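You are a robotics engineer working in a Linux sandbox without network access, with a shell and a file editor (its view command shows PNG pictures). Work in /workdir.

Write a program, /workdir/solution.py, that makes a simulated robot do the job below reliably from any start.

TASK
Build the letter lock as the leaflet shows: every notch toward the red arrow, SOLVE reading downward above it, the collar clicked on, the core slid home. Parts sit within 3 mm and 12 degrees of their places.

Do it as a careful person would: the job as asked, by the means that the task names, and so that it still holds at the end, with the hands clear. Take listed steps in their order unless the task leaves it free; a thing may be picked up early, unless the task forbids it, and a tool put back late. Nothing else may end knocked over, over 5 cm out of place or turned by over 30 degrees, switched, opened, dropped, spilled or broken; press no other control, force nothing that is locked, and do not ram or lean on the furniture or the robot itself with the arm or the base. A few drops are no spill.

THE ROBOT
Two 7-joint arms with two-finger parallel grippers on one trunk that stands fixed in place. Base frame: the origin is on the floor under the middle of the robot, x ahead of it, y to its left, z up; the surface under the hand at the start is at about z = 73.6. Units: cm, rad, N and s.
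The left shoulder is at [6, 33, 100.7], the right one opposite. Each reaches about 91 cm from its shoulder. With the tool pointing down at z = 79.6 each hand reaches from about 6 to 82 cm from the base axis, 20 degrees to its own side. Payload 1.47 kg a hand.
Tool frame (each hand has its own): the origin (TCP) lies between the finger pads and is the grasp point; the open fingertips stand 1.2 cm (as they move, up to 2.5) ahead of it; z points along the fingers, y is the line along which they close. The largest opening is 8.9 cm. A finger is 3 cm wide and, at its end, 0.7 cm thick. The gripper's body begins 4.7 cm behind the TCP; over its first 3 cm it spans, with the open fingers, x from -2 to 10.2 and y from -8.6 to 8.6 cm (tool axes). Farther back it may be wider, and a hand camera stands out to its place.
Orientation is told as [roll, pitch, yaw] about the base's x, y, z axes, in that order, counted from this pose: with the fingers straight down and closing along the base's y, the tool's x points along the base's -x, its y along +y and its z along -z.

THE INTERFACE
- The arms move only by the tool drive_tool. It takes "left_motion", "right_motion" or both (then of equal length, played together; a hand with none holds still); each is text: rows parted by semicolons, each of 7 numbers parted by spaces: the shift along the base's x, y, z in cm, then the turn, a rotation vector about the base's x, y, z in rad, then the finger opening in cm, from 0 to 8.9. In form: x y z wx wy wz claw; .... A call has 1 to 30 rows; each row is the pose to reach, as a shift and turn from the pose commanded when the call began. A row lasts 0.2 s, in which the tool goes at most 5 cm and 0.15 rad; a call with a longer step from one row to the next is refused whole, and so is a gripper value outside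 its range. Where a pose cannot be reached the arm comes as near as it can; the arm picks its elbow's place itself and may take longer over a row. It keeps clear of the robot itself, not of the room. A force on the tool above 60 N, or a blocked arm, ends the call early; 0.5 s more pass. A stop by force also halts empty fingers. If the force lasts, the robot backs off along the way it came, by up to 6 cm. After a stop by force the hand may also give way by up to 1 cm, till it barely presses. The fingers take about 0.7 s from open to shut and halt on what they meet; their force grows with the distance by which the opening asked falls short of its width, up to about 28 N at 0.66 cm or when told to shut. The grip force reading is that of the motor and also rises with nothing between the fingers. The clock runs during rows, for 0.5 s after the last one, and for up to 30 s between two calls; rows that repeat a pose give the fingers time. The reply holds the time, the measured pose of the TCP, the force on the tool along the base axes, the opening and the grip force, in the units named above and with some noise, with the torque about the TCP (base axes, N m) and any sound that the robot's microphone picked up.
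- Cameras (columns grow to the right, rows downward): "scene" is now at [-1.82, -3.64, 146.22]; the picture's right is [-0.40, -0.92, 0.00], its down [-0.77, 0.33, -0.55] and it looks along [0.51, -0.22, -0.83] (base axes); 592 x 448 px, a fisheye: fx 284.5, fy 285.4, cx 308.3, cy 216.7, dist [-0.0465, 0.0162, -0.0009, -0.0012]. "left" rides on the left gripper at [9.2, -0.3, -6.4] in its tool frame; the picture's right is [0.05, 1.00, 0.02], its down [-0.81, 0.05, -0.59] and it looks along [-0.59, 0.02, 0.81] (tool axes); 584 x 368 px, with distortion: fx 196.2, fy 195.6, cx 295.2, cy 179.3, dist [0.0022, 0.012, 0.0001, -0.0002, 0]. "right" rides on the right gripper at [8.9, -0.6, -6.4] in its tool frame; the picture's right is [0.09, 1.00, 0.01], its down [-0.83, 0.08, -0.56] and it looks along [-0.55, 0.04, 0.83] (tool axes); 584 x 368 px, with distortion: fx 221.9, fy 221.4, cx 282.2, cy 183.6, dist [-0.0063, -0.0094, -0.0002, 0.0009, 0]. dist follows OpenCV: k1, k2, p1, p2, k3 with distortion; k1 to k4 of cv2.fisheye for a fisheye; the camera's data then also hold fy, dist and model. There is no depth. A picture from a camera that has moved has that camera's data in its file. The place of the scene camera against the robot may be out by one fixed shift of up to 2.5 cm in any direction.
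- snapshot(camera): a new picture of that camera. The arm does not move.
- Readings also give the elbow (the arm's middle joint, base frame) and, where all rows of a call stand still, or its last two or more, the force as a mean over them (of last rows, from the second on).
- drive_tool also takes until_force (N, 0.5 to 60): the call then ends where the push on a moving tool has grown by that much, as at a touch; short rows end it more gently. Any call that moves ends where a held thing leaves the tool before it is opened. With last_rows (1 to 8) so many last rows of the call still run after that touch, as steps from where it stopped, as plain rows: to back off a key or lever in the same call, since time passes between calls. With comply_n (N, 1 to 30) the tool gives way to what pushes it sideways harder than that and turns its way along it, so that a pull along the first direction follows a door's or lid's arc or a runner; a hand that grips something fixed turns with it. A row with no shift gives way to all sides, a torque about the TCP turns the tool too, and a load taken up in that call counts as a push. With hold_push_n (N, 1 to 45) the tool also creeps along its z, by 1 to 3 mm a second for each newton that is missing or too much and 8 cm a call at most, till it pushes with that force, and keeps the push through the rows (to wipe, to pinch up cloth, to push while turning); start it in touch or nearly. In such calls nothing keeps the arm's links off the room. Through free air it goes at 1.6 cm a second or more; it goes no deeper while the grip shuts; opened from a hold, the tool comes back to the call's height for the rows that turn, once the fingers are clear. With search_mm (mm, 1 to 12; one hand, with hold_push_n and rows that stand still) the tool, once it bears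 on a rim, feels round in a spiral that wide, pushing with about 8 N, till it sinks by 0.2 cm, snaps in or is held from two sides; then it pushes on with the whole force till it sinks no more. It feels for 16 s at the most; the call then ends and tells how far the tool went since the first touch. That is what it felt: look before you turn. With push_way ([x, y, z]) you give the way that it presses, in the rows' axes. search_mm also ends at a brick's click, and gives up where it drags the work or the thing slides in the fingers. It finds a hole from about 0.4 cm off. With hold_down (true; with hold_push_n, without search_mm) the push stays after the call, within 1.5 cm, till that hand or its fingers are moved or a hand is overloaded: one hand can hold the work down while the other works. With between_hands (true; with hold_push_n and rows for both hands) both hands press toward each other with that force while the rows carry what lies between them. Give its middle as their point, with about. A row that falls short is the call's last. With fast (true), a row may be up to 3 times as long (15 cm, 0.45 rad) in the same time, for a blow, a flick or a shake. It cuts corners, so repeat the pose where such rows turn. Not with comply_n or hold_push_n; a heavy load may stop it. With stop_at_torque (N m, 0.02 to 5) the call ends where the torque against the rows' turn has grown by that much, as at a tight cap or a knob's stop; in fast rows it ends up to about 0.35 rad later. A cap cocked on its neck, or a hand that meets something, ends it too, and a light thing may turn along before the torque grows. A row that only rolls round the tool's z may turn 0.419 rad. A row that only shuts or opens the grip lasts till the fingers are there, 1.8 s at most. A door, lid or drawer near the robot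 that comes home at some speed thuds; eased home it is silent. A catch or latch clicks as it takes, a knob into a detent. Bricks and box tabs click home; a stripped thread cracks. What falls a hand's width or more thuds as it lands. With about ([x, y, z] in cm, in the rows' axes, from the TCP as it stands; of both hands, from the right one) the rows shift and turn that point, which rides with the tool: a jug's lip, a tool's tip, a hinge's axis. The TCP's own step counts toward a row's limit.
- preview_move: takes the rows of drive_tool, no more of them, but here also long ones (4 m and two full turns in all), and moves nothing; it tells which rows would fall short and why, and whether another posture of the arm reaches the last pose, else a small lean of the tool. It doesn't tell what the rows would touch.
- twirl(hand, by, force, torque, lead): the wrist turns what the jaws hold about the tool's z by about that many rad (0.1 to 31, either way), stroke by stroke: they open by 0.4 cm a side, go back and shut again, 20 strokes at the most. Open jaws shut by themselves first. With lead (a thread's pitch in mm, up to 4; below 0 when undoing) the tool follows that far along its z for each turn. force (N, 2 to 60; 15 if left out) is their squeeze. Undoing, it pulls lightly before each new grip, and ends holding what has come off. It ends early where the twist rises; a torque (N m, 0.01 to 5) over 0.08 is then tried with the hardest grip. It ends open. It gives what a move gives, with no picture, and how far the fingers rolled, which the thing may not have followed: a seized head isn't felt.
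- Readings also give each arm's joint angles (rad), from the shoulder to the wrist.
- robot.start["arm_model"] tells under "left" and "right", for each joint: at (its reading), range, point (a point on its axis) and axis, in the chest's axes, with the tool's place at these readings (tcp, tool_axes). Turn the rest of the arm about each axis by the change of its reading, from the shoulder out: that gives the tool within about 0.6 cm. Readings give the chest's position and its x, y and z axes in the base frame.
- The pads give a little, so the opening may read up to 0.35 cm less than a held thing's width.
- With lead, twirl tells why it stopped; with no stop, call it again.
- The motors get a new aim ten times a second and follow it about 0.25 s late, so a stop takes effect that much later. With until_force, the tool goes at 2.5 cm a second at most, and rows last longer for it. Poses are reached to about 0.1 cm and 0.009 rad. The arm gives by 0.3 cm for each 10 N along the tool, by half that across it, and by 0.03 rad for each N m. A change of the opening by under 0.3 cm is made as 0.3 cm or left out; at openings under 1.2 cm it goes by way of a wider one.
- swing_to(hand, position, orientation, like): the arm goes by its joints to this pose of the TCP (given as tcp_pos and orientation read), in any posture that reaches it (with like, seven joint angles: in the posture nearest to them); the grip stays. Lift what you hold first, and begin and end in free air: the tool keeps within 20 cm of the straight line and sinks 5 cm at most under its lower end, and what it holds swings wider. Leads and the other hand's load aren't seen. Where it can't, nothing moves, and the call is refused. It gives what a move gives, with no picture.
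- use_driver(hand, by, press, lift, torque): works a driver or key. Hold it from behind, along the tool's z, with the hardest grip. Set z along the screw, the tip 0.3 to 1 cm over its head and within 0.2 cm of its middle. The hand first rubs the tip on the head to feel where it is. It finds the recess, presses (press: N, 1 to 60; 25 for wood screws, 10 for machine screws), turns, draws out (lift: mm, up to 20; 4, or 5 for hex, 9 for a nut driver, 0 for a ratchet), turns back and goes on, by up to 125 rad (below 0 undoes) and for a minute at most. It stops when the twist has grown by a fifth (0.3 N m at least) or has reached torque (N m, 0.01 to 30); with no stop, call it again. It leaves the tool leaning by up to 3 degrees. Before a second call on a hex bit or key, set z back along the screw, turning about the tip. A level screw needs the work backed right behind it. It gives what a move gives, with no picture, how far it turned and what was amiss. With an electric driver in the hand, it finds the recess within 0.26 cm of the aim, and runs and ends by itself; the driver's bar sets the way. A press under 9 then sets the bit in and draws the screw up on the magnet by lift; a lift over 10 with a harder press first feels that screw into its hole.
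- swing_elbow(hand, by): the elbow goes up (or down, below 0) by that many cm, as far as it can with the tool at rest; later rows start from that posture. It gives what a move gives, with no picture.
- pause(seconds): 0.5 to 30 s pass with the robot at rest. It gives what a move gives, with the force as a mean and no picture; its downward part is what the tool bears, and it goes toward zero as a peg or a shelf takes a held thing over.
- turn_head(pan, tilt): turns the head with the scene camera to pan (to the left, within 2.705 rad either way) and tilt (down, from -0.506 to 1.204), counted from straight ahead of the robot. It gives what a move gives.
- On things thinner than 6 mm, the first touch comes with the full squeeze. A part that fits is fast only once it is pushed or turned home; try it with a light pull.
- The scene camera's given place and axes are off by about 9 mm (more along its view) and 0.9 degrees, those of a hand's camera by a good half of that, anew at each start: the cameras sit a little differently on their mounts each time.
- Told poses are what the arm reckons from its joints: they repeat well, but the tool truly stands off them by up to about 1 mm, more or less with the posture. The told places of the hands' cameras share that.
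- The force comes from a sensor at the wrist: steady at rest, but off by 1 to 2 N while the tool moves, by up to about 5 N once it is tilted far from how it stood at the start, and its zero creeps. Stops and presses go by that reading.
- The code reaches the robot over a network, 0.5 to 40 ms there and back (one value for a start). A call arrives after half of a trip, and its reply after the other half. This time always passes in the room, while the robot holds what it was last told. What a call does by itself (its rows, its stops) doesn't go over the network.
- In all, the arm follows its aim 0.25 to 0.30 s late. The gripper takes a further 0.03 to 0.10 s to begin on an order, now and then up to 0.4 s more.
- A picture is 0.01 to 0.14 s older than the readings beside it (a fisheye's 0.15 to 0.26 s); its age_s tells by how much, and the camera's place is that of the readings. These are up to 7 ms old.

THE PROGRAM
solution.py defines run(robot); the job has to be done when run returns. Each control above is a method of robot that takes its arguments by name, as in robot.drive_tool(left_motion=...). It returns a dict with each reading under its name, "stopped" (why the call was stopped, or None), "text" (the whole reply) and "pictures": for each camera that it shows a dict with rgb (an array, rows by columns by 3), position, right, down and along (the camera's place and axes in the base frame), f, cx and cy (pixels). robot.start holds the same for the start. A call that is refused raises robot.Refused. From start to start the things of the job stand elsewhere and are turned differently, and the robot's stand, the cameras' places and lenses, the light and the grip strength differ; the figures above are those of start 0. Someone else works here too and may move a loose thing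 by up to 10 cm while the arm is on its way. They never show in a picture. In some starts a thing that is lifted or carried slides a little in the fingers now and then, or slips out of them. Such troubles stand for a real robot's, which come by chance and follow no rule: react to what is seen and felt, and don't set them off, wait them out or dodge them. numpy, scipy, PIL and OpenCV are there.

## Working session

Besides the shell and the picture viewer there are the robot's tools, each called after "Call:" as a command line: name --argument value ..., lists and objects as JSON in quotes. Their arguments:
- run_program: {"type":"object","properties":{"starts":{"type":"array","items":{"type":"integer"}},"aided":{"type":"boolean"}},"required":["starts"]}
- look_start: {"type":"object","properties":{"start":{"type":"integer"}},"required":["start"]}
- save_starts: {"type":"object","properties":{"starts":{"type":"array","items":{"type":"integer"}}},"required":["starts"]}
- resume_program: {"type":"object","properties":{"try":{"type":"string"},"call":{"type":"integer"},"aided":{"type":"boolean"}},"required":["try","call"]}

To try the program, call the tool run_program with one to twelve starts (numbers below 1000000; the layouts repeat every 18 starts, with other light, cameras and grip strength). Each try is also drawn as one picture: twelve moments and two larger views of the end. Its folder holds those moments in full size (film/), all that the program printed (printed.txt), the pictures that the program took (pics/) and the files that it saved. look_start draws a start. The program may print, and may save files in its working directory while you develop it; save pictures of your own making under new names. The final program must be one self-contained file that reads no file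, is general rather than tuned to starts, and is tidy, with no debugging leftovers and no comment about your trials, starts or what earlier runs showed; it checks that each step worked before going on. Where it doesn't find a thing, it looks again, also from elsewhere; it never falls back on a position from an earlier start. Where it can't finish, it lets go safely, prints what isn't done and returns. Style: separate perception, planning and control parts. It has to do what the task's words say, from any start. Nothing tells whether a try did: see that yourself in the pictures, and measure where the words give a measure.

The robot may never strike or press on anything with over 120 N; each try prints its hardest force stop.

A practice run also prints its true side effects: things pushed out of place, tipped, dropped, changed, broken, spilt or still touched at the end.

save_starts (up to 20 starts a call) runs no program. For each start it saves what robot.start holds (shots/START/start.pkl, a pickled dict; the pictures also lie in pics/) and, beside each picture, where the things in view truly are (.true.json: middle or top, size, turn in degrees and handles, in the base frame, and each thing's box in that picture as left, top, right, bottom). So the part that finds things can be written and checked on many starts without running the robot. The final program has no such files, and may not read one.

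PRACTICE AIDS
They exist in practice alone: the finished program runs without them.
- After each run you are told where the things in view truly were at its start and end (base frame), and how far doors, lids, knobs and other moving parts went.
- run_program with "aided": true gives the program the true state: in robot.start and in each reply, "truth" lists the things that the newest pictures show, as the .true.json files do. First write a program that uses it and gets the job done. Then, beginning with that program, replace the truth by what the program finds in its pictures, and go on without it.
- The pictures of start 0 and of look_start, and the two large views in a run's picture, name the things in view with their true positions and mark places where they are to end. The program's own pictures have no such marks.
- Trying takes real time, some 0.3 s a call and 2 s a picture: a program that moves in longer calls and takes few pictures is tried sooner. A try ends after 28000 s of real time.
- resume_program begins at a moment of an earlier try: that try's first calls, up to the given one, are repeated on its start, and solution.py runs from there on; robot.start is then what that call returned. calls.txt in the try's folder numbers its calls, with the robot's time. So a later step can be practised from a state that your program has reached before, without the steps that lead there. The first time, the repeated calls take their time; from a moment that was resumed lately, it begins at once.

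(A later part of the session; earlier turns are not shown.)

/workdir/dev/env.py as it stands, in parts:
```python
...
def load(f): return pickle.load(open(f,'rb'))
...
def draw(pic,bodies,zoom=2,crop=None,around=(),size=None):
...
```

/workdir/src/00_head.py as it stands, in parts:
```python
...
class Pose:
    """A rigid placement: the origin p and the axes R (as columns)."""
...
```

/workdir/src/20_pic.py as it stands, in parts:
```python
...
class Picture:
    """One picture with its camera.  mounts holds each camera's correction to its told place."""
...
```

```bash
cd /workdir && ls && ls src dev && wc -l src/*.py
```

```text
dev
pics
runs
shots
solution.py
src
start0
dev:
ba.py
board_test.py
collect.py
collect0.py
collect2.py
collect3.py
env.py
geo.py
meas.pkl
measure.py
mont.py
shapes_par.py
xlib.py

src:
00_head.py
10_shapes.py
20_pic.py
40_kin.py
45_room.py
60_control.py
  115 src/00_head.py
  131 src/10_shapes.py
  232 src/20_pic.py
   67 src/40_kin.py
   51 src/45_room.py
   99 src/60_control.py
  695 total
```

```bash
cd /workdir && cat src/00_head.py src/10_shapes.py
```

```text
"""Builds the letter lock: five layers of spacer, tumbler and letter ring, then collar and core.

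Perception fits edge models of the parts to the pictures of the hand cameras, planning picks
hands, grips and viewpoints that are in reach and clear of everything, control moves the arms,
and the job ties them together and checks every step.  Units: cm, rad, N.
"""
from dataclasses import dataclass, field, replace
from itertools import product

import cv2
import numpy as np
from scipy.spatial import cKDTree
from scipy.spatial.transform import Rotation

WORD = "SOLVE"
HANDS = ("left", "right")
SIDE = {"left": 1, "right": -1}
UP = np.array([0.0, 0.0, 1.0])
SIXTH = np.pi / 3
WIDE_OPEN = 8.9


class Trouble(Exception):
    """A step did not work out."""


# ======================================================================================
# Geometry
# ======================================================================================

def turn(vector):
    return Rotation.from_rotvec(vector).as_matrix()


def about_z(angle):
    return turn([0.0, 0.0, angle])


def heading(angle):
    return np.array([np.cos(angle), np.sin(angle), 0.0])


def wrap(angle, period=2 * np.pi):
    return (angle + period / 2) % period - period / 2


def unit(vectors):
    return vectors / np.maximum(np.linalg.norm(vectors, axis=-1, keepdims=True), 1e-9)


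class Pose:
    """A rigid placement: the origin p and the axes R (as columns)."""

    def __init__(self, p=(0, 0, 0), R=None):
        self.p = np.array(p, float)
        self.R = np.eye(3) if R is None else R

    def __matmul__(self, other):
        return Pose(self.outward(other.p), self.R @ other.R)

    def inverse(self):
        return Pose(-self.p @ self.R, self.R.T)

    def outward(self, points):
        return np.asarray(points) @ self.R.T + self.p

    def inward(self, points):
        return (np.asarray(points) - self.p) @ self.R

    def shifted(self, shift):
        return Pose(self.p + shift, self.R)

    def raised(self, height):
        return self.shifted(height * UP)

    def spun(self, angle):
        return Pose(self.p, self.R @ about_z(angle))

    def nudged(self, twist):
        """This pose after a small shift and turn, both given in its own axes."""
        return self @ Pose(twist[:3], turn(twist[3:]))

    def angle_to(self, other):
        return Rotation.from_matrix(self.R.T @ other.R).magnitude()

    def distance_to(self, other):
        return np.linalg.norm(self.p - other.p)

    @property
    def yaw(self):
        return np.arctan2(self.R[1, 0] - self.R[0, 1], self.R[0, 0] + self.R[1, 1])

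    @property
    def tilt(self):
        return np.arccos(np.clip(self.R[2, 2], -1, 1))


FINGERS_DOWN = np.diag([-1.0, 1.0, -1.0])


def tool_axes(yaw, lean=0.0, roll=0.0):
    """The tool's axes.  The camera looks toward yaw; a lean above 0 lowers the camera."""
    return Rotation.from_euler("xyz", [roll, -lean, yaw]).as_matrix() @ FINGERS_DOWN


def tool_angles(axes):
    roll, pitch, yaw = Rotation.from_matrix(axes @ FINGERS_DOWN).as_euler("xyz")
    return np.array([yaw, -pitch, roll])


def tool_pose(reading, hand):
    roll, pitch, yaw = reading[f"{hand}_orientation"]
    return Pose(reading[f"{hand}_tcp_pos"], tool_axes(yaw, -pitch, roll))


# ======================================================================================
# Shapes.  Each stands on its origin, with x toward its notch or mark; one factor, found
# from the pictures, scales the whole kit.
# ======================================================================================

class Prism:
    """An outline (counterclockwise) with holes (clockwise), drawn out along z."""

    CELL = 0.025

    def __init__(self, outlines, bottom, top, spacing=0.2):
        self.outlines, self.bottom, self.top, self.spacing = outlines, bottom, top, spacing
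        corners = np.vstack(outlines)
        self.low, self.high = np.r_[corners.min(0), bottom], np.r_[corners.max(0), top]
        self.cell = max(self.CELL, np.ptp(corners, axis=0).max() / 400)
        self.solid = np.zeros((np.ptp(corners, axis=0) / self.cell + 2).astype(int)[::-1], np.uint8)
        cv2.fillPoly(self.solid, [np.rint((o - self.low[:2]) / self.cell).astype(np.int32)
                                  for o in outlines], 1)

    def edges(self):
        """Rows of point, tangent (as long as its piece of edge), both face normals, roundness."""
        def spots(length):
            count = max(1, round(length / self.spacing))
            return [((i + 0.5) / count, 1 / count) for i in range(count)]

        rows, height = [], self.top - self.bottom
        for outline in self.outlines:
            corners = np.c_[outline, np.full(len(outline), self.bottom)]
            sides = np.roll(corners, -1, 0) - corners
            normals = unit(np.cross(sides, UP))
            for corner, side, normal, before in zip(corners, sides, normals, np.roll(normals, 1, 0)):
                for at, share in spots(np.linalg.norm(side)):
                    rows.append([*(corner + at * side + height * UP), *(share * side), *normal, *UP, 0])
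                    if height:
                        rows.append([*(corner + at * side), *(share * side), *normal, *-UP, 0])
                for at, share in spots(height) if height else ():
                    rows.append([*(corner + at * height * UP), *(share * height * UP),
                                 *normal, *before, normal @ before > 0.95])
        return rows

    def hides(self, points, eye):
        """Which of the points cannot be seen from the eye because of this prism."""
        rays = unit(eye - points) + 1e-9
        ends = np.stack([(self.low - points) / rays, (self.high - points) / rays])
        enter = np.maximum(ends.min(0).max(1), 0.12)
        leave = np.minimum(ends.max(0).min(1), np.linalg.norm(eye - points, axis=1))
        hidden = enter < leave
        if hidden.any():
            along = np.linspace(enter[hidden], leave[hidden], 24)[..., None]
            cells = np.rint((points[hidden] + along * rays[hidden] - self.low) / self.cell).astype(int)
            hidden[hidden] = self.solid[cells[..., 1], cells[..., 0]].any(0)
        return hidden


class Shape:
    """A rigid thing made of prisms, with points sampled along its edges."""

    def __init__(self, name, prisms, sides=0):
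        self.name, self.prisms, self.sides = name, prisms, sides
        self.height = max(prism.top for prism in prisms)
        self.radius = max(np.linalg.norm(np.vstack(p.outlines), axis=1).max() for p in prisms)
        tables = [np.array(prism.edges(), float) for prism in prisms]
        table = np.vstack(tables)
        self.points, self.tangents = table[:, 0:3], table[:, 3:6]
        self.faces, self.round = table[:, 6:12].reshape(-1, 2, 3), table[:, 12] > 0
        self.owner = np.repeat(np.arange(len(prisms)), [len(t) for t in tables])

    def visible(self, eye):
        """The indices of the edge points that show from the eye (given in the shape's frame)."""
        facing = (np.einsum("nfk,nk->nf", self.faces, eye - self.points) > 0).sum(1)
        shown = np.flatnonzero(np.where(self.round, facing == 1, facing > 0))
        for i, prism in enumerate(self.prisms):
            grazing = self.round[shown] & (self.owner[shown] == i)
            lift = np.where(grazing, 0.05, 0.02)[:, None] * unit(self.faces[shown].sum(1))
            shown = shown[~prism.hides(self.points[shown] + lift, eye)]
        return shown


def arc(radius, first, last):
    angles = np.radians(np.linspace(first, last, int(abs(last - first) / 7.5) + 2))
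    return radius * np.c_[np.cos(angles), np.sin(angles)]


def circle(radius):
    return arc(radius, 0, 360)[:-1]


def hexagon(across):
    angles = SIXTH * (np.arange(6) + 0.5)
    return across / np.sqrt(3) * np.c_[np.cos(angles), np.sin(angles)]


def rectangle(x0, x1, y0, y1):
    return np.array([[x0, y0], [x1, y0], [x1, y1], [x0, y1]], float)


def arrow(tip, foot, half_width, level):
    return Prism([np.array([[tip, 0], [foot, half_width], [foot, -half_width]])], level, level)


def bore(keyed):
    """The hole of a part that goes on the post: a notch in front and maybe a key behind."""
    back = [arc(1.565, 15, 164), arc(1.265, 164, 196), arc(1.565, 196, 345)] if keyed else [arc(1.57, 15, 345)]
    return np.vstack([arc(2.04, -15, 15), *back])[::-1]


def split_tube(outer, inner, front, back):
    half = np.vstack([arc(outer, front, 180 - back), arc(inner, 180 - back, front)])
    return [half, half[::-1] * [1, -1]]


POST_RADIUS, POST_TOP, FLANGE_TOP, LAYER, SHAFT = 1.49, 14.66, 2.8, 2.0, 11.4
BOARD_HALF, BOARD_HEIGHT = np.array([16.5, 43.5]), 1.4

STAND = Shape("stand", [Prism([rectangle(-5.93, 5.93, -6.43, 6.43)], 0.04, 1.98, 0.4),
                        Prism([circle(2.91)], 1.98, FLANGE_TOP),
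                        Prism(split_tube(POST_RADIUS, 1.215, 14, 22.5), FLANGE_TOP, POST_TOP, 0.3),
                        arrow(3.2, 5.6, 1.14, 2.0)])
SPACER = Shape("spacer", [Prism([circle(2.7), bore(True)], 0, 0.79)])
TUMBLER = Shape("tumbler", [Prism([hexagon(4.58), bore(False)], 0, 1.15)], sides=6)
RING = Shape("letter ring", [Prism([hexagon(5.69), hexagon(4.72)[::-1]], 0, 1.12)], sides=6)
COLLAR = Shape("collar", [Prism([circle(2.7), bore(True)], 0, 1.2), arrow(2.62, 2.12, 0.33, 1.2)])
CORE = Shape("core", [Prism([circle(1.115)], 0, SHAFT, 0.3), Prism([circle(1.59)], SHAFT, 13.08),
                      arrow(1.3, -0.2, 0.6, 13.18),
                      *(Prism([rectangle(1.0, 1.85, -0.21, 0.21)], 0.35 + z, 0.75 + z, 0.4)
                        for z in LAYER * np.arange(len(WORD)))])
CUP = Shape("cup", [Prism(split_tube(1.8, 1.25, 15, 15), 0, 3.0)])
BOARD = Shape("board", [Prism([rectangle(-16.5, 16.5, -43.5, 43.5)], -BOARD_HEIGHT, 0, 0.7),
                        Prism([rectangle(-16.1, 16.1, -43.1, 43.1)], 0, 0, 0.7)])
```

```bash
cd /workdir && cat src/20_pic.py
```

```text
@dataclass(eq=False)
class Body:
    """A shape at a place."""

    shape: Shape
    pose: Pose
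    scale: float

    @property
    def height(self):
        return self.shape.height * self.scale

    @property
    def top(self):
        return self.pose.outward(self.height * UP)

    def at(self, pose):
        return replace(self, pose=pose)

    def outward(self, points):
        return self.pose.outward(np.asarray(points) * self.scale)

    def inward(self, points):
        return self.pose.inward(points) / self.scale

    def hides(self, points, eye):
        points, eye = self.inward(points), self.inward(eye)
        return np.any([prism.hides(points, eye) for prism in self.shape.prisms], axis=0)


def finger_reach(gap):
    """How far the fingertips stand ahead of the TCP at this opening."""
    return np.interp(gap, [0, 2, 3, 4, 5, 6, 7, 8, 8.9],
                     [2.45, 2.5, 2.48, 2.39, 2.25, 2.07, 1.84, 1.54, 1.22])


# ======================================================================================
# Perception: pictures and model fitting
# ======================================================================================

def sample(image, pixels):
    """The image's values at these (column, row) places; zero outside it."""
    flat = np.asarray(pixels, np.float32).reshape(-1, 2)
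    padded = np.pad(flat, ((0, 1024 - len(flat) % 1024), (0, 0))).reshape(-1, 1024, 2)
    values = cv2.remap(image, padded, None, cv2.INTER_LINEAR).reshape(-1, image.shape[2])
    return values[:len(flat)].reshape(*np.shape(pixels)[:-1], image.shape[2])


def edge_maps(image, blur, grain):
    """Edge direction (as a doubled angle) and strength: raw, and relative to nearby edges."""
    smooth = cv2.GaussianBlur(image, (0, 0), blur)
    dx, dy = (cv2.Scharr(smooth, cv2.CV_32F, *d, scale=1 / 32) for d in ((1, 0), (0, 1)))
    total = np.ones((1, 3), np.float32)
    xx, yy, xy = (cv2.transform(v, total) for v in (dx * dx, dy * dy, dx * dy))
    raw = np.dstack([xx - yy, 2 * xy])
    nearby = cv2.dilate(xx + yy, np.ones((2 * round(1.5 * blur) + 1,) * 2, np.uint8))
    floor = grain * (1 + cv2.transform(smooth, total) / 250)
    return raw, raw / (nearby + floor ** 2)[..., None]


def doubled(normals):
    x, y = normals[..., 0], normals[..., 1]
    return np.stack([x * x - y * y, 2 * x * y], -1)


class Picture:
    """One picture with its camera.  mounts holds each camera's correction to its told place."""

    def __init__(self, reading, camera, mounts):
        data = reading["pictures"][camera]
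        self.camera, self.mounts = camera, mounts
        self.rgb = np.asarray(data["rgb"], np.float32)
        left, _, right = np.linalg.svd(np.c_[data["right"], data["down"], data["along"]])
        self.told = Pose(data["position"], left @ right)
        self.focal = np.array([data["f"], data.get("fy", data["f"])])
        self.centre = np.array([data["cx"], data["cy"]])
        self.lens = np.asarray(data.get("dist", np.zeros(5)), float)
        self.fisheye = data.get("model") == "fisheye"
        self.hands = [(tool_pose(reading, hand), reading[f"{hand}_finger_gap"]) for hand in HANDS]
        self._edges = None

    @property
    def pose(self):
        return self.told @ self.mounts[self.camera]

    def project(self, points, pose=None):
        local = (pose or self.pose).inward(points)
        xy = local[..., :2] / np.maximum(local[..., 2:], 1e-3)
        r2, k = (xy ** 2).sum(-1, keepdims=True) + 1e-12, self.lens
        if self.fisheye:
            a2 = np.arctan(np.sqrt(r2)) ** 2
            xy = xy * np.sqrt(a2 / r2) * (1 + a2 * (k[0] + a2 * (k[1] + a2 * (k[2] + a2 * k[3]))))
        else:
            r2, skew = np.minimum(r2, 6.0), k[[3, 2]]
            slant = np.clip(xy @ skew, -0.01, 0.01)[..., None]
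            xy = xy * (1 + r2 * (k[0] + r2 * (k[1] + r2 * k[4])) + 2 * slant) + r2 * skew
        return xy * self.focal + self.centre

    def shows(self, points):
        """Which points lie in the frame and are not behind a gripper."""
        pixels = self.project(points)
        shown = np.all((pixels > 3) & (pixels < np.array(self.rgb.shape[1::-1]) - 4), -1)
        for tool, gap in self.hands:
            eye, tip = tool.inward(self.pose.p), finger_reach(gap)
            rays = tool.inward(points) - eye + 1e-9
            blocks = [([-2.2, -8.6, -16.0], [2.2, 8.6, -4.5])]
            for side in (1, -1):
                blocks += [([-1.6, side * (gap / 2 + 0.02), -4.5], [1.6, side * (gap / 2 + 0.8), tip + 0.05]),
                           ([-1.6, side * (gap / 2 + 0.8), -4.5], [1.6, side * (gap / 2 + 2.4), tip - 4])]
            for block in blocks:
                first, second = (np.array(block) - eye)[:, None] / rays.reshape(-1, 3)
                enter, leave = np.minimum(first, second).max(1), np.maximum(first, second).min(1)
                shown &= ~((enter < leave) & (leave > 0) & (enter < 1)).reshape(shown.shape)
        return shown

    def colours(self, points):
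        return sample(self.rgb, self.project(points))

    def edges_across(self, pixels, normals, raw=False):
        """How well an edge with the given normal shows at each place (about 1 at the most)."""
        if self._edges is None:
            fine = cv2.resize(self.rgb, None, fx=2, fy=2, interpolation=cv2.INTER_LANCZOS4)
            self._edges = edge_maps(fine, 1.2, 1.3)
        return (sample(self._edges[0 if raw else 1], 2 * pixels + 0.5) * doubled(normals)).sum(-1)


class Outline:
    """The edges of a body that one picture should show, and how they move with the body."""

    def __init__(self, body, picture, around=()):
        eye, shape = picture.pose.p, body.shape
        shown = shape.visible(body.inward(eye))
        shown = shown[picture.shows(body.outward(shape.points[shown]))]
        for other in around:
            shown = shown[~other.hides(body.outward(shape.points[shown]), eye)]
        self.picture, self.shown, self.model = picture, shown, shape.points[shown]
        points = body.outward(self.model)
        self.pixels = picture.project(points)
        along = picture.project(body.outward(self.model + 0.1 * shape.tangents[shown])) - self.pixels
        self.normals = unit(along[:, ::-1] * [1, -1])
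        self.weights = np.minimum(10 * np.linalg.norm(along, axis=1), 3.0) / 3
        self.rates = self.rates_for(body, picture.pose)[0]

    def rates_for(self, body, camera):
        """Pixels moved across each edge per unit twist (and growth) of body, and of camera."""
        points = body.outward(self.model)
        pixels = self.picture.project(points + 0.01 * np.eye(4, 3, -1)[:, None], camera)
        pull = (100 * (pixels[1:] - pixels[0]) * self.normals).sum(-1).T
        arm, along = body.pose.inward(points), pull @ body.pose.R
        of_body = np.c_[along, np.cross(arm, along), (arm * along).sum(1)]
        arm, along = camera.inward(points), pull @ camera.R
        return of_body, -np.c_[along, np.cross(arm, along)], pixels[0]

    def profiles(self, offsets, raw=False):
        places = self.pixels[:, None] + offsets[:, None] * self.normals[:, None]
        return self.picture.edges_across(places, self.normals[:, None], raw)

    def evidence(self):
        return self.picture.edges_across(self.pixels, self.normals)

    def match(self, reach):
        """How far across each model edge the picture's edge lies, and how sure that is."""
        offsets = np.arange(-2 * reach - 1, 2 * reach + 1.01, 0.5)
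        strength, clear = self.profiles(offsets, raw=True), self.profiles(offsets)
        before, here, after = strength[:, :-2], strength[:, 1:-1], strength[:, 2:]
        merit = ((here > before) & (here >= after)) * np.maximum(clear[:, 1:-1], 0)
        rows = np.arange(len(merit))
        best = np.argmax(merit * np.exp(-0.5 * (offsets[1:-1] / reach) ** 2), axis=1)
        before, here, after = before[rows, best], here[rows, best], after[rows, best]
        fine = np.clip((after - before) / np.maximum(2 * here - before - after, 1e-6), -1, 1) / 4
        return offsets[best + 1] + fine, self.weights * merit[rows, best]


def support(body, pictures, around=()):
    """The share of the body's visible edges that the pictures bear out."""
    outlines = [Outline(body, picture, around) for picture in pictures]
    return sum(o.evidence() @ o.weights for o in outlines) / (sum(o.weights.sum() for o in outlines) + 2)


def changed(body, step):
    return Body(body.shape, body.pose.nudged(step[:6]), body.scale * (1 + step[6]))


def play(across, up=0.0, tilt=0.0, spin=0.0, growth=0.0):
    """How far a fit may move a body, in the body's own axes."""
    return np.array([across, across, up, tilt, tilt, spin, growth])


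def search(body, pictures, freedom, around=()):
    """Moves the body, within its freedom, to where most of its edges are borne out."""
    chance = np.random.default_rng(0)
    offsets = np.arange(-14, 14.01, 0.5)
    for spread in (0.6, 0.25):
        outlines = [Outline(body, picture, around) for picture in pictures]
        rates = np.vstack([o.rates for o in outlines]) * freedom
        if len(rates) < 10:
            break
        table = np.vstack([np.maximum(o.profiles(offsets), -0.2) * o.weights[:, None] for o in outlines])
        some = chance.permutation(len(rates))[:300]
        rates, table = rates[some], table[some].astype(np.float32)
        best, cloud = np.zeros(7), spread ** 2 * np.eye(7)
        for blur in (3.0, 2.0, 1.0, 0.5):
            soft = np.pad(cv2.GaussianBlur(table, (13, 1), blur), ((0, 0), (1, 1)))
            steps = np.vstack([np.zeros(7), best, chance.multivariate_normal(best, cloud, 500)])
            cells = np.clip(np.rint(2 * steps @ rates.T) + soft.shape[1] // 2, 0, soft.shape[1] - 1)
            merit = soft[np.arange(len(rates)), cells.astype(int)].sum(1)
            order = np.argsort(-merit * np.exp(-0.02 * (steps ** 2).sum(1)))
            best, cloud = steps[order[0]], np.cov(steps[order[:25]].T) + 1e-4 * np.eye(7)
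        body = changed(body, best * freedom)
    return body


def refine(body, pictures, freedom, around=()):
    """Settles the body on the nearest edges, to a fraction of a pixel."""
    moved = np.zeros(7)
    for reach in (1.5, 1.0, 0.7):
        outlines = [Outline(body, picture, around) for picture in pictures]
        rates = np.vstack([o.rates for o in outlines]) * freedom
        gaps, sure = np.hstack([o.match(reach) for o in outlines])
        step = np.zeros(7)
        for _ in range(4):
            weighted = rates.T * sure / (1 + ((gaps - rates @ step) / (0.7 * reach)) ** 2) ** 2
            step = np.linalg.solve(weighted @ rates + np.eye(7), weighted @ gaps - moved)
        moved += step
        body = changed(body, step * freedom)
    return body


def fit(body, pictures, freedom, around=()):
    return refine(search(body, pictures, freedom, around), pictures, freedom, around)
```

```bash
cd /workdir && cat src/40_kin.py src/45_room.py src/60_control.py; cat dev/env.py dev/board_test.py dev/collect3.py
```

```text
class Kinematics:
    """One arm's chain of joints."""

    def __init__(self, start, hand):
        model = start["arm_model"][hand]
        chest = Pose(start["chest position"], np.array(start["chest axes"], float).T)
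        self.zero = np.array(model["at"])
        self.low, self.high = np.array(model["range"]).T
        self.points = chest.outward(model["point"])
        self.axes = unit(np.array(model["axis"]) @ chest.R.T)
        self.tool = chest @ Pose(model["tcp"], np.array(model["tool_axes"]).T)

    def forward(self, joints):
        """The tool's pose, and a point on each joint's axis with that axis."""
        turns = turn(self.axes * (joints - self.zero)[:, None])
        R, p = np.eye(3), np.zeros(3)
        points, axes = np.empty((7, 3)), np.empty((7, 3))
        for i, point in enumerate(self.points):
            points[i], axes[i] = R @ point + p, R @ self.axes[i]
            R = R @ turns[i]
            p = points[i] - R @ point
        return Pose(p, R) @ self.tool, points, axes

    def solve(self, goal, joints, free=(1, 1, 1, 1, 1, 1, 1)):
        """The joint angles near the given ones that bring the tool to the goal, or None."""
        joints = np.array(joints, float)
        for _ in range(25):
            tool, points, axes = self.forward(joints)
            miss = np.r_[(goal.p - tool.p) / 30, cv2.Rodrigues(goal.R @ tool.R.T)[0].ravel()]
            if np.abs(miss).max() < 2e-3:
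                return joints
            rates = np.vstack([np.cross(axes, tool.p - points).T / 30, axes.T]) * free
            step = rates.T @ np.linalg.solve(rates @ rates.T + 1e-3 * np.eye(6), miss)
            joints += step * min(1.0, 0.5 / np.abs(step).max())
        return None

    def within_limits(self, joints, spare):
        return joints is not None and np.all((joints > self.low + spare) & (joints < self.high - spare))

    def wrist_turn(self, tool):
        """How far the tool is turned from the middle of its range (camera facing the shoulder)."""
        x, y, _ = self.points[0] - tool.outward([0, 0, -24.7])
        return wrap(tool_angles(tool.R)[0] - np.arctan2(y, x))

    def posture(self, tool, spare=0.15):
        """The joint angles for this tool pose with the elbow straight up, or None."""
        x, y, _ = tool.outward([0, 0, -24.7]) - self.points[0]
        sense = np.sign(self.axes[0, 2])
        guess = [sense * np.arctan2(y, x), 0, 0, 1.9, 0, 1.1, -sense * self.wrist_turn(tool)]
        joints = self.solve(tool, guess, free=(1, 1, 0.3, 1, 1, 1, 1))
        return joints if self.within_limits(joints, spare) else None

    def track(self, path, joints):
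        """The joint angles along the path, or None if the arm cannot follow it."""
        postures = []
        for tool in path:
            joints = self.solve(tool, joints)
            if not self.within_limits(joints, 0.03):
                return None
            postures.append(joints)
        return postures

    def forearm_balls(self, joints):
        points = self.forward(joints)[1]
        return np.c_[np.linspace(points[3], points[5], 8), np.full(8, 6.0)]


@dataclass
class Block:
    """An obstacle: a box whose upright edges may be rounded off."""

    pose: Pose
    half: tuple
    rounding: float = 0.0

    def distance(self, points):
        beyond = np.abs(self.pose.inward(points)) - self.half
        aside = (np.linalg.norm(np.maximum(beyond[:, :2], 0), axis=1)
                 + np.minimum(beyond[:, :2].max(1), 0) - self.rounding)
        above = beyond[:, 2]
        return np.hypot(np.maximum(aside, 0), np.maximum(above, 0)) + np.minimum(np.maximum(aside, above), 0)


def column(pose, radius, height):
    return Block(pose @ Pose(height / 2 * UP), (0, 0, height / 2), radius)


def clearance(balls, blocks):
    return min(((block.distance(balls[:, :3]) - balls[:, 3]).min() for block in blocks), default=np.inf)


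def hand_balls(tool, gap, load=None):
    """The hand with its camera, wrist and load (placed in the tool's frame), as x, y, z, radius."""
    tip, half = finger_reach(gap), gap / 2
    balls = [(9.7, 0, -7.4, 2.2), (6, 0, -10, 1.2), (0, 0, -6.9, 2.2), (0, 0, -13.5, 4.2),
             (0, 0, -19, 4.8), (0, 0, -24.7, 5.0)]
    for side in (1, -1):
        balls += [(x, side * (half + 0.35), tip - back, 0.36)
                  for x in (-1.25, -0.6, 0, 0.6, 1.25) for back in (0.3, 1.2, 2.4)]
        balls += [(0, side * (half + 1.0), tip - 4.8, 1.5), (0, side * (half + 2.3), -5.0, 1.6),
                  (0, side * (half + 2.7), -7.5, 1.6), (0, side * 3, -6.9, 2.2), (0, side * 2, -10, 3.2)]
    if load:
        radius = load.shape.radius
        balls += [(*load.outward((radius - 0.5) * heading(i * SIXTH) + z * UP), 0.5)
                  for i in range(6) for z in np.arange(0.5, load.shape.height, 2.0)]
    balls = np.array(balls)
    return np.c_[tool.outward(balls[:, :3]), balls[:, 3]]


def stroke(start, goal, step=3.0):
    """Tool poses along the straight way to the goal, close enough together for one row each."""
    first = tool_angles(start.R)
    change = wrap(tool_angles(goal.R) - first)
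    count = int(max(start.distance_to(goal) / step, np.abs(change).sum() / 0.14)) + 1
    return [Pose(start.p + share * (goal.p - start.p), tool_axes(*(first + share * change)))
            for share in np.arange(1, count + 1) / count]


# ======================================================================================
# Control
# ======================================================================================

class Rig:
    """The robot, its latest readings and its cameras."""

    def __init__(self, robot):
        self.robot, self.reading = robot, dict(robot.start)
        self.mounts = {camera: Pose() for camera in (*HANDS, "scene")}
        self.arms = {hand: Arm(self, hand) for hand in HANDS}

    def call(self, control, **arguments):
        try:
            reply = getattr(self.robot, control)(**arguments)
        except self.robot.Refused as refusal:
            raise Trouble(f"{control} was refused: {refusal}") from None
        self.reading.update(reply)
        return reply

    def settle(self):
        self.call("pause", seconds=0.5)

    def look(self, camera):
        self.settle()
        self.call("snapshot", camera=camera)
        return Picture(self.reading, camera, self.mounts)


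class Arm:
    """One arm.  aim is the pose last commanded, which the measured pose follows closely."""

    def __init__(self, rig, hand):
        self.rig, self.hand = rig, hand
        self.chain = Kinematics(rig.reading, hand)
        self.aim, self.opening = self.pose, WIDE_OPEN

    @property
    def pose(self):
        return tool_pose(self.rig.reading, self.hand)

    @property
    def joints(self):
        return np.array(self.rig.reading[f"{self.hand}_joint angles"])

    @property
    def gap(self):
        return self.rig.reading[f"{self.hand}_finger_gap"]

    @property
    def force(self):
        return np.array(self.rig.reading[f"{self.hand}_wrist_force"])

    def drive(self, path, **options):
        """Plays the poses as rows and returns the last reply."""
        for first in range(0, len(path), 20):
            start, poses = self.aim, path[first:first + 20]
            rows = [[*(pose.p - start.p), *Rotation.from_matrix(pose.R @ start.R.T).as_rotvec(), self.opening]
                    for pose in poses]
            motion = "; ".join(" ".join(f"{value:.4f}" for value in row) for row in rows)
            reply = self.rig.call("drive_tool", **{f"{self.hand}_motion": motion}, **options)
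            self.aim = poses[-1]
            if reply["stopped"]:
                way = unit(poses[-1].p - start.p)
                self.aim = self.aim.shifted(way * (way @ (self.pose.p - self.aim.p)))
                if self.aim.distance_to(self.pose) > 0.3 or self.aim.angle_to(self.pose) > 0.02:
                    self.aim = self.pose
                break
        return reply

    def move(self, goal, step=3.0, limit=None):
        """Goes straight to the goal through free air; limit is the force that ends the move."""
        reply = self.drive(stroke(self.aim, goal, step), **({"until_force": limit} if limit else {}))
        self.check_arrival(goal, reply)

    def swing(self, goal, joints):
        yaw, lean, roll = tool_angles(goal.R).tolist()
        reply = self.rig.call("swing_to", hand=self.hand, position=goal.p.tolist(),
                              orientation=[roll, -lean, yaw], like=joints.tolist())
        self.aim = goal
        self.check_arrival(goal, reply)

    def check_arrival(self, goal, reply):
        if self.pose.distance_to(goal) > 0.6 or self.pose.angle_to(goal) > 0.05:
            self.aim = self.pose
            raise Trouble(f"the {self.hand} hand did not arrive ({reply['stopped'] or 'out of reach'})")

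    def travel(self, route):
        for goal, joints in route:
            if joints is None:
                self.move(goal)
            else:
                self.swing(goal, joints)

    def set_opening(self, opening):
        self.opening = float(np.clip(opening, 0, WIDE_OPEN))
        return self.drive([self.aim] * 3)


import glob,pickle,time,json,sys,os
sys.path.insert(0,'/workdir/dev')
from mont import mont
for f in sorted(glob.glob('/workdir/src/*.py')): exec(compile(open(f).read(),f,'exec'))
np.set_printoptions(precision=3,suppress=True,linewidth=170)
def load(f): return pickle.load(open(f,'rb'))
def truth(s):
    T={}
    for c in ['scene','left','right']:
        for t in json.load(open(f'/workdir/shots/{s%18}/pics/000_{c}.true.json'))['things']: T[(t['name'],tuple(t['centre']))]=t
    N={'lock stand':'stand','spacer ring':'spacer','brass tumbler':'tumbler','letter ring':'ring'}
    return [{**t,'name':N[t['name']]} for t in T.values()]
def draw(pic,bodies,zoom=2,crop=None,around=(),size=None):
    im=pic.rgb[:,:,::-1].astype(np.uint8); o=np.zeros(2)
    if crop is not None:
        px=pic.project(crop.outward(crop.shape.points)); c=(px.max(0)+px.min(0))/2; r=np.ptp(px,axis=0).max()*0.62
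        zoom=size/(2*r); o=c-r
        im=cv2.warpAffine(im,np.array([[zoom,0,-o[0]*zoom],[0,zoom,-o[1]*zoom]]),(size,size),flags=cv2.INTER_CUBIC)
    else: im=cv2.warpAffine(im,np.array([[zoom,0,0],[0,zoom,0.]]),(int(im.shape[1]*zoom),int(im.shape[0]*zoom)),flags=cv2.INTER_CUBIC)
    for b in bodies:
        ol=Outline(b,pic,[a for a in list(around)+list(bodies) if a is not b])
        for p,e in zip((ol.pixels-o)*zoom,ol.evidence()):
            x,y=int(round(p[0])),int(round(p[1]))
            if 0<=x<im.shape[1]-1 and 0<=y<im.shape[0]-1: im[y:y+(2 if zoom>3 else 1),x:x+(2 if zoom>3 else 1)]=(255,255,0) if e>0.3 else (255,0,255)
    return np.ascontiguousarray(im if pic.camera=='scene' else im[::-1,::-1])
def plane_grid(plane, length, width, cell):
    """Points of the plane's x (rows) and y (columns), centred on its origin."""
    x, y = (cell * np.arange(-round(size / cell / 2), round(size / cell / 2) + 1) for size in (length, width))
    return plane.outward(np.stack(np.meshgrid(x, y, [0.0], indexing="ij"), -1)[:, :, 0])
def rough_board(picture):
    best=None
    for yaw in np.radians(np.arange(-40,41,2)):
        grid=plane_grid(Pose([52,0,75.4],about_z(yaw)),110,190,1.0)
        c=picture.colours(grid)+12
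        green=np.clip(np.log(c[...,1]/c[...,0]),-0.4,0.4)
        inner=cv2.boxFilter(green,-1,(83,33),normalize=False); outer=cv2.boxFilter(green,-1,(93,43),normalize=False)
        m=inner/(83*33)-(outer-inner)/(93*43-83*33)
        i=np.unravel_index(m.argmax(),m.shape)
        if best is None or m[i]>best[0]: best=(m[i],Pose(grid[i],about_z(yaw)))
    return best
import pickle
def run(robot):
    rig=Rig(robot); log=[]
    def look(c):
        p=rig.look(c); log.append({k:v for k,v in rig.reading.items() if k not in('truth','text')}); return p
    home={h:Pose([33,33*SIDE[h],106],tool_axes(-SIDE[h]*1.2)) for h in HANDS}
    for h,a in rig.arms.items(): a.swing(home[h],a.chain.posture(home[h]))
    m,board=rough_board(look('scene'))
    eye=rig.reading['pictures']['scene']['position']; d=board.p-eye
    rig.call('turn_head',pan=float(np.arctan2(d[1],d[0])),tilt=float(np.arctan2(-d[2],np.hypot(*d[:2]))))
    m,board=rough_board(look('scene'))
    for h,a in rig.arms.items():
        sd=SIDE[h]; look(h)
        for v,yaw,lean in ((42,-1.57,-.35),(24,-1.57,-.35),(20,-1.57,.35),(8,-1.57,-.2),(2,1.57,-.35),(28,1.57,-.3)):
            for back in (0,4,8,12,16):
                R=tool_axes(board.yaw+sd*yaw,lean); p=board.outward([-back,sd*v,0])-R@[8.9,0,-6.2]; p[2]=97
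                q=a.chain.posture(Pose(p,R))
                if q is not None and q[3]>0.7:
                    try: a.swing(Pose(p,R),q); look(h)
                    except Trouble as e: print(e)
                    break
        a.swing(home[h],a.chain.posture(home[h]))
    pickle.dump(log,open('log.pkl','wb'))
```

```bash
cd /workdir && cat dev/mont.py && cat dev/measure.py && cat > dev/surv.py <<'EOF'
exec(open('/workdir/dev/env.py').read())
def survey(s):
    f=f'/workdir/runs/{"009" if s<12 else "010"}_start{s}/log.pkl'
    log=load(f); mounts={c:Pose() for c in ('left','right','scene')}
    return [Picture(r,list(r['pictures'])[0],mounts) for r in log]
EOF
cat > /tmp/a.py <<'EOF'
exec(open('/workdir/dev/surv.py').read())
s=int(sys.argv[1])
P=survey(s)
ims=[]
for p in P[1:]:
    im=draw(p,[],1); ims.append(cv2.resize(im,(584,368)))
while len(ims)%3: ims.append(ims[0]*0)
cv2.imwrite('/tmp/a.png',np.vstack([np.hstack(ims[i:i+3]) for i in range(0,len(ims),3)]))
print(len(P),[ (p.camera,p.focal[0]) for p in P])
EOF
python3 /tmp/a.py 3
```

```text
import sys, cv2, numpy as np
def mont(files, out, cols=3, scale=1.0, crop=None, rot=False):
    ims=[]
    for f in files:
        im=cv2.imread(f) if isinstance(f,str) else f
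        if crop: im=im[crop[1]:crop[3],crop[0]:crop[2]]
        if rot: im=im[::-1,::-1]
        ims.append(cv2.resize(im,None,fx=scale,fy=scale,interpolation=cv2.INTER_CUBIC))
    h=max(i.shape[0] for i in ims); w=max(i.shape[1] for i in ims)
    rows=(len(ims)+cols-1)//cols
    M=np.zeros((rows*h,cols*w,3),np.uint8)
    for k,i in enumerate(ims):
        M[(k//cols)*h:(k//cols)*h+i.shape[0],(k%cols)*w:(k%cols)*w+i.shape[1]]=i
    cv2.imwrite(out,M)
if __name__=='__main__':
    mont(sys.argv[4:],sys.argv[1],int(sys.argv[2]),float(sys.argv[3]))
exec(open('dev/env.py').read()); exec(open('dev/shapes_par.py').read())
for n in PAR:
    for k in PAR[n]: PAR[n][k]+=0.0013
S={n:make(n) for n in PAR}
M={'right':Pose().nudged(np.array([0.165,0.1185,-0.016,-0.0016,-0.0042,0.0022]))}
log=load('runs/008_start0/log.pkl'); pics=[Picture(r,'right',M) for r in log]
sc=0.968
def B(k,x,y,a): return Body(S[k],Pose([x,y,75.],about_z(np.radians(a))),sc)
bodies=[B('stand',43.2,-21.5,80),B('core',59.05,-25.6,72),B('collar',56.9,-16.7,110),B('spacer',54.7,-1.6,84),B('tumbler',39.5,-.2,-82),B('ring',46.7,-46.1,-174),B('ring',52.5,-38.6,-163),B('ring',39.2,-44.4,72),B('ring',37,-37.5,47),B('spacer',45.8,13.5,36),B('tumbler',54,12.4,72)]
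def near(b,p): return np.linalg.norm(b.top-p.pose.p)<(24 if b.shape.name in('stand','core') else 20)
for i,b in enumerate(bodies):
    ps=[p for p in pics if near(b,p)][:8]
    if ps and i!=1: bodies[i]=fit(b,ps,play(.5,0.0,0,0.3))
keys=[(n,k) for n in PAR for k in PAR[n]]
nb,npic=len(bodies),len(pics); told=[p.told for p in pics]; jit=np.zeros((npic,6))
sig=np.r_[[.5]*3,[.01]*3,np.tile([.5,.5,0,0,0,.2],nb),np.tile([.05]*3+[.0015]*3,npic),[5 if k in('a0','a1','na','ka') else .2 for n,k in keys],.5]
for it,reach in enumerate([2.5,2,2,1.5,1.5,1,1,.7,.7]):
    D={}
    for n,k in keys:
        q=make(n,**{k:PAR[n][k]+1e-5}).points
        D[n,k]=(q-S[n].points)/1e-5 if q.shape==S[n].points.shape else 0*S[n].points
    H=np.eye(len(sig)); g=np.zeros(len(sig)); o0=6+6*nb; g[o0:o0+6*npic]=-jit.ravel()/sig[o0:o0+6*npic]; res=[]
    for j,p in enumerate(pics):
        for i,b in enumerate(bodies):
            if not near(b,p): continue
            o=Outline(b,p,[a for a in bodies[:2] if a is not b])
            if len(o.model)<20: continue
            gap,w=o.match(reach); rb,rc,_=o.rates_for(b,p.pose); J=np.zeros((len(gap),len(sig)))
            J[:,:6]=rc; J[:,6+6*i:12+6*i]=rb[:,:6]; J[:,o0+6*j:o0+6*j+6]=rc; J[:,-1]=rb[:,2]
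            for m,(n,k) in enumerate(keys):
                if n==b.shape.name: J[:,o0+6*npic+m]=(D[n,k][o.shown]*rb[:,:3]).sum(1)*sc
            J*=sig; W=J.T*w/(1+(gap/(.7*reach))**2)**2; H+=W@J; g+=W@gap; res.append(gap[w>.2])
    x=np.linalg.solve(H,g)*sig
    M['right']=M['right'].nudged(x[:6]); jit+=x[o0:o0+6*npic].reshape(-1,6)
    for j,p in enumerate(pics): p.told=told[j].nudged(jit[j])
    for m,(n,k) in enumerate(keys): PAR[n][k]+=x[o0+6*npic+m]
    S={n:make(n) for n in PAR}
    bodies=[Body(S[b.shape.name],b.pose.nudged(x[6+6*i:12+6*i]).raised(x[-1]),sc) for i,b in enumerate(bodies)]
    print(it,np.median(np.abs(np.concatenate(res))).round(3),end=' ')
print('\nmount',M['right'].p,Rotation.from_matrix(M['right'].R).as_rotvec(),'jit',jit.std(0)*[1,1,1,1000,1000,1000])
for n in PAR: print(n,{k:round(float(v),3) for k,v in PAR[n].items()})
for b in bodies[:6]: print(b.shape.name,b.pose.p,np.degrees(b.pose.yaw).round(1))
ims=[]
for j,(r,p) in enumerate(zip(log,pics)):
    b=[b for b in bodies if b.shape.name==r['name']][0]; ims.append(draw(p,[b],crop=b,size=450))
mont([ims[i] for i in (0,4,6,9,10,11,13,15,19,23,27,34)],'pics/a.png',4)
pickle.dump(([(b.shape.name,b.pose.p,b.pose.R) for b in bodies],[(p.pose.p,p.pose.R) for p in pics]),open('dev/meas.pkl','wb'))
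16 [('scene', np.float64(283.0)), ('scene', np.float64(283.0)), ('left', np.float64(190.7)), ('left', np.float64(190.7)), ('left', np.float64(190.7)), ('left', np.float64(190.7)), ('left', np.float64(190.7)), ('left', np.float64(190.7)), ('left', np.float64(190.7)), ('right', np.float64(243.7)), ('right', np.float64(243.7)), ('right', np.float64(243.7)), ('right', np.float64(243.7)), ('right', np.float64(243.7)), ('right', np.float64(243.7)), ('right', np.float64(243.7))]
```

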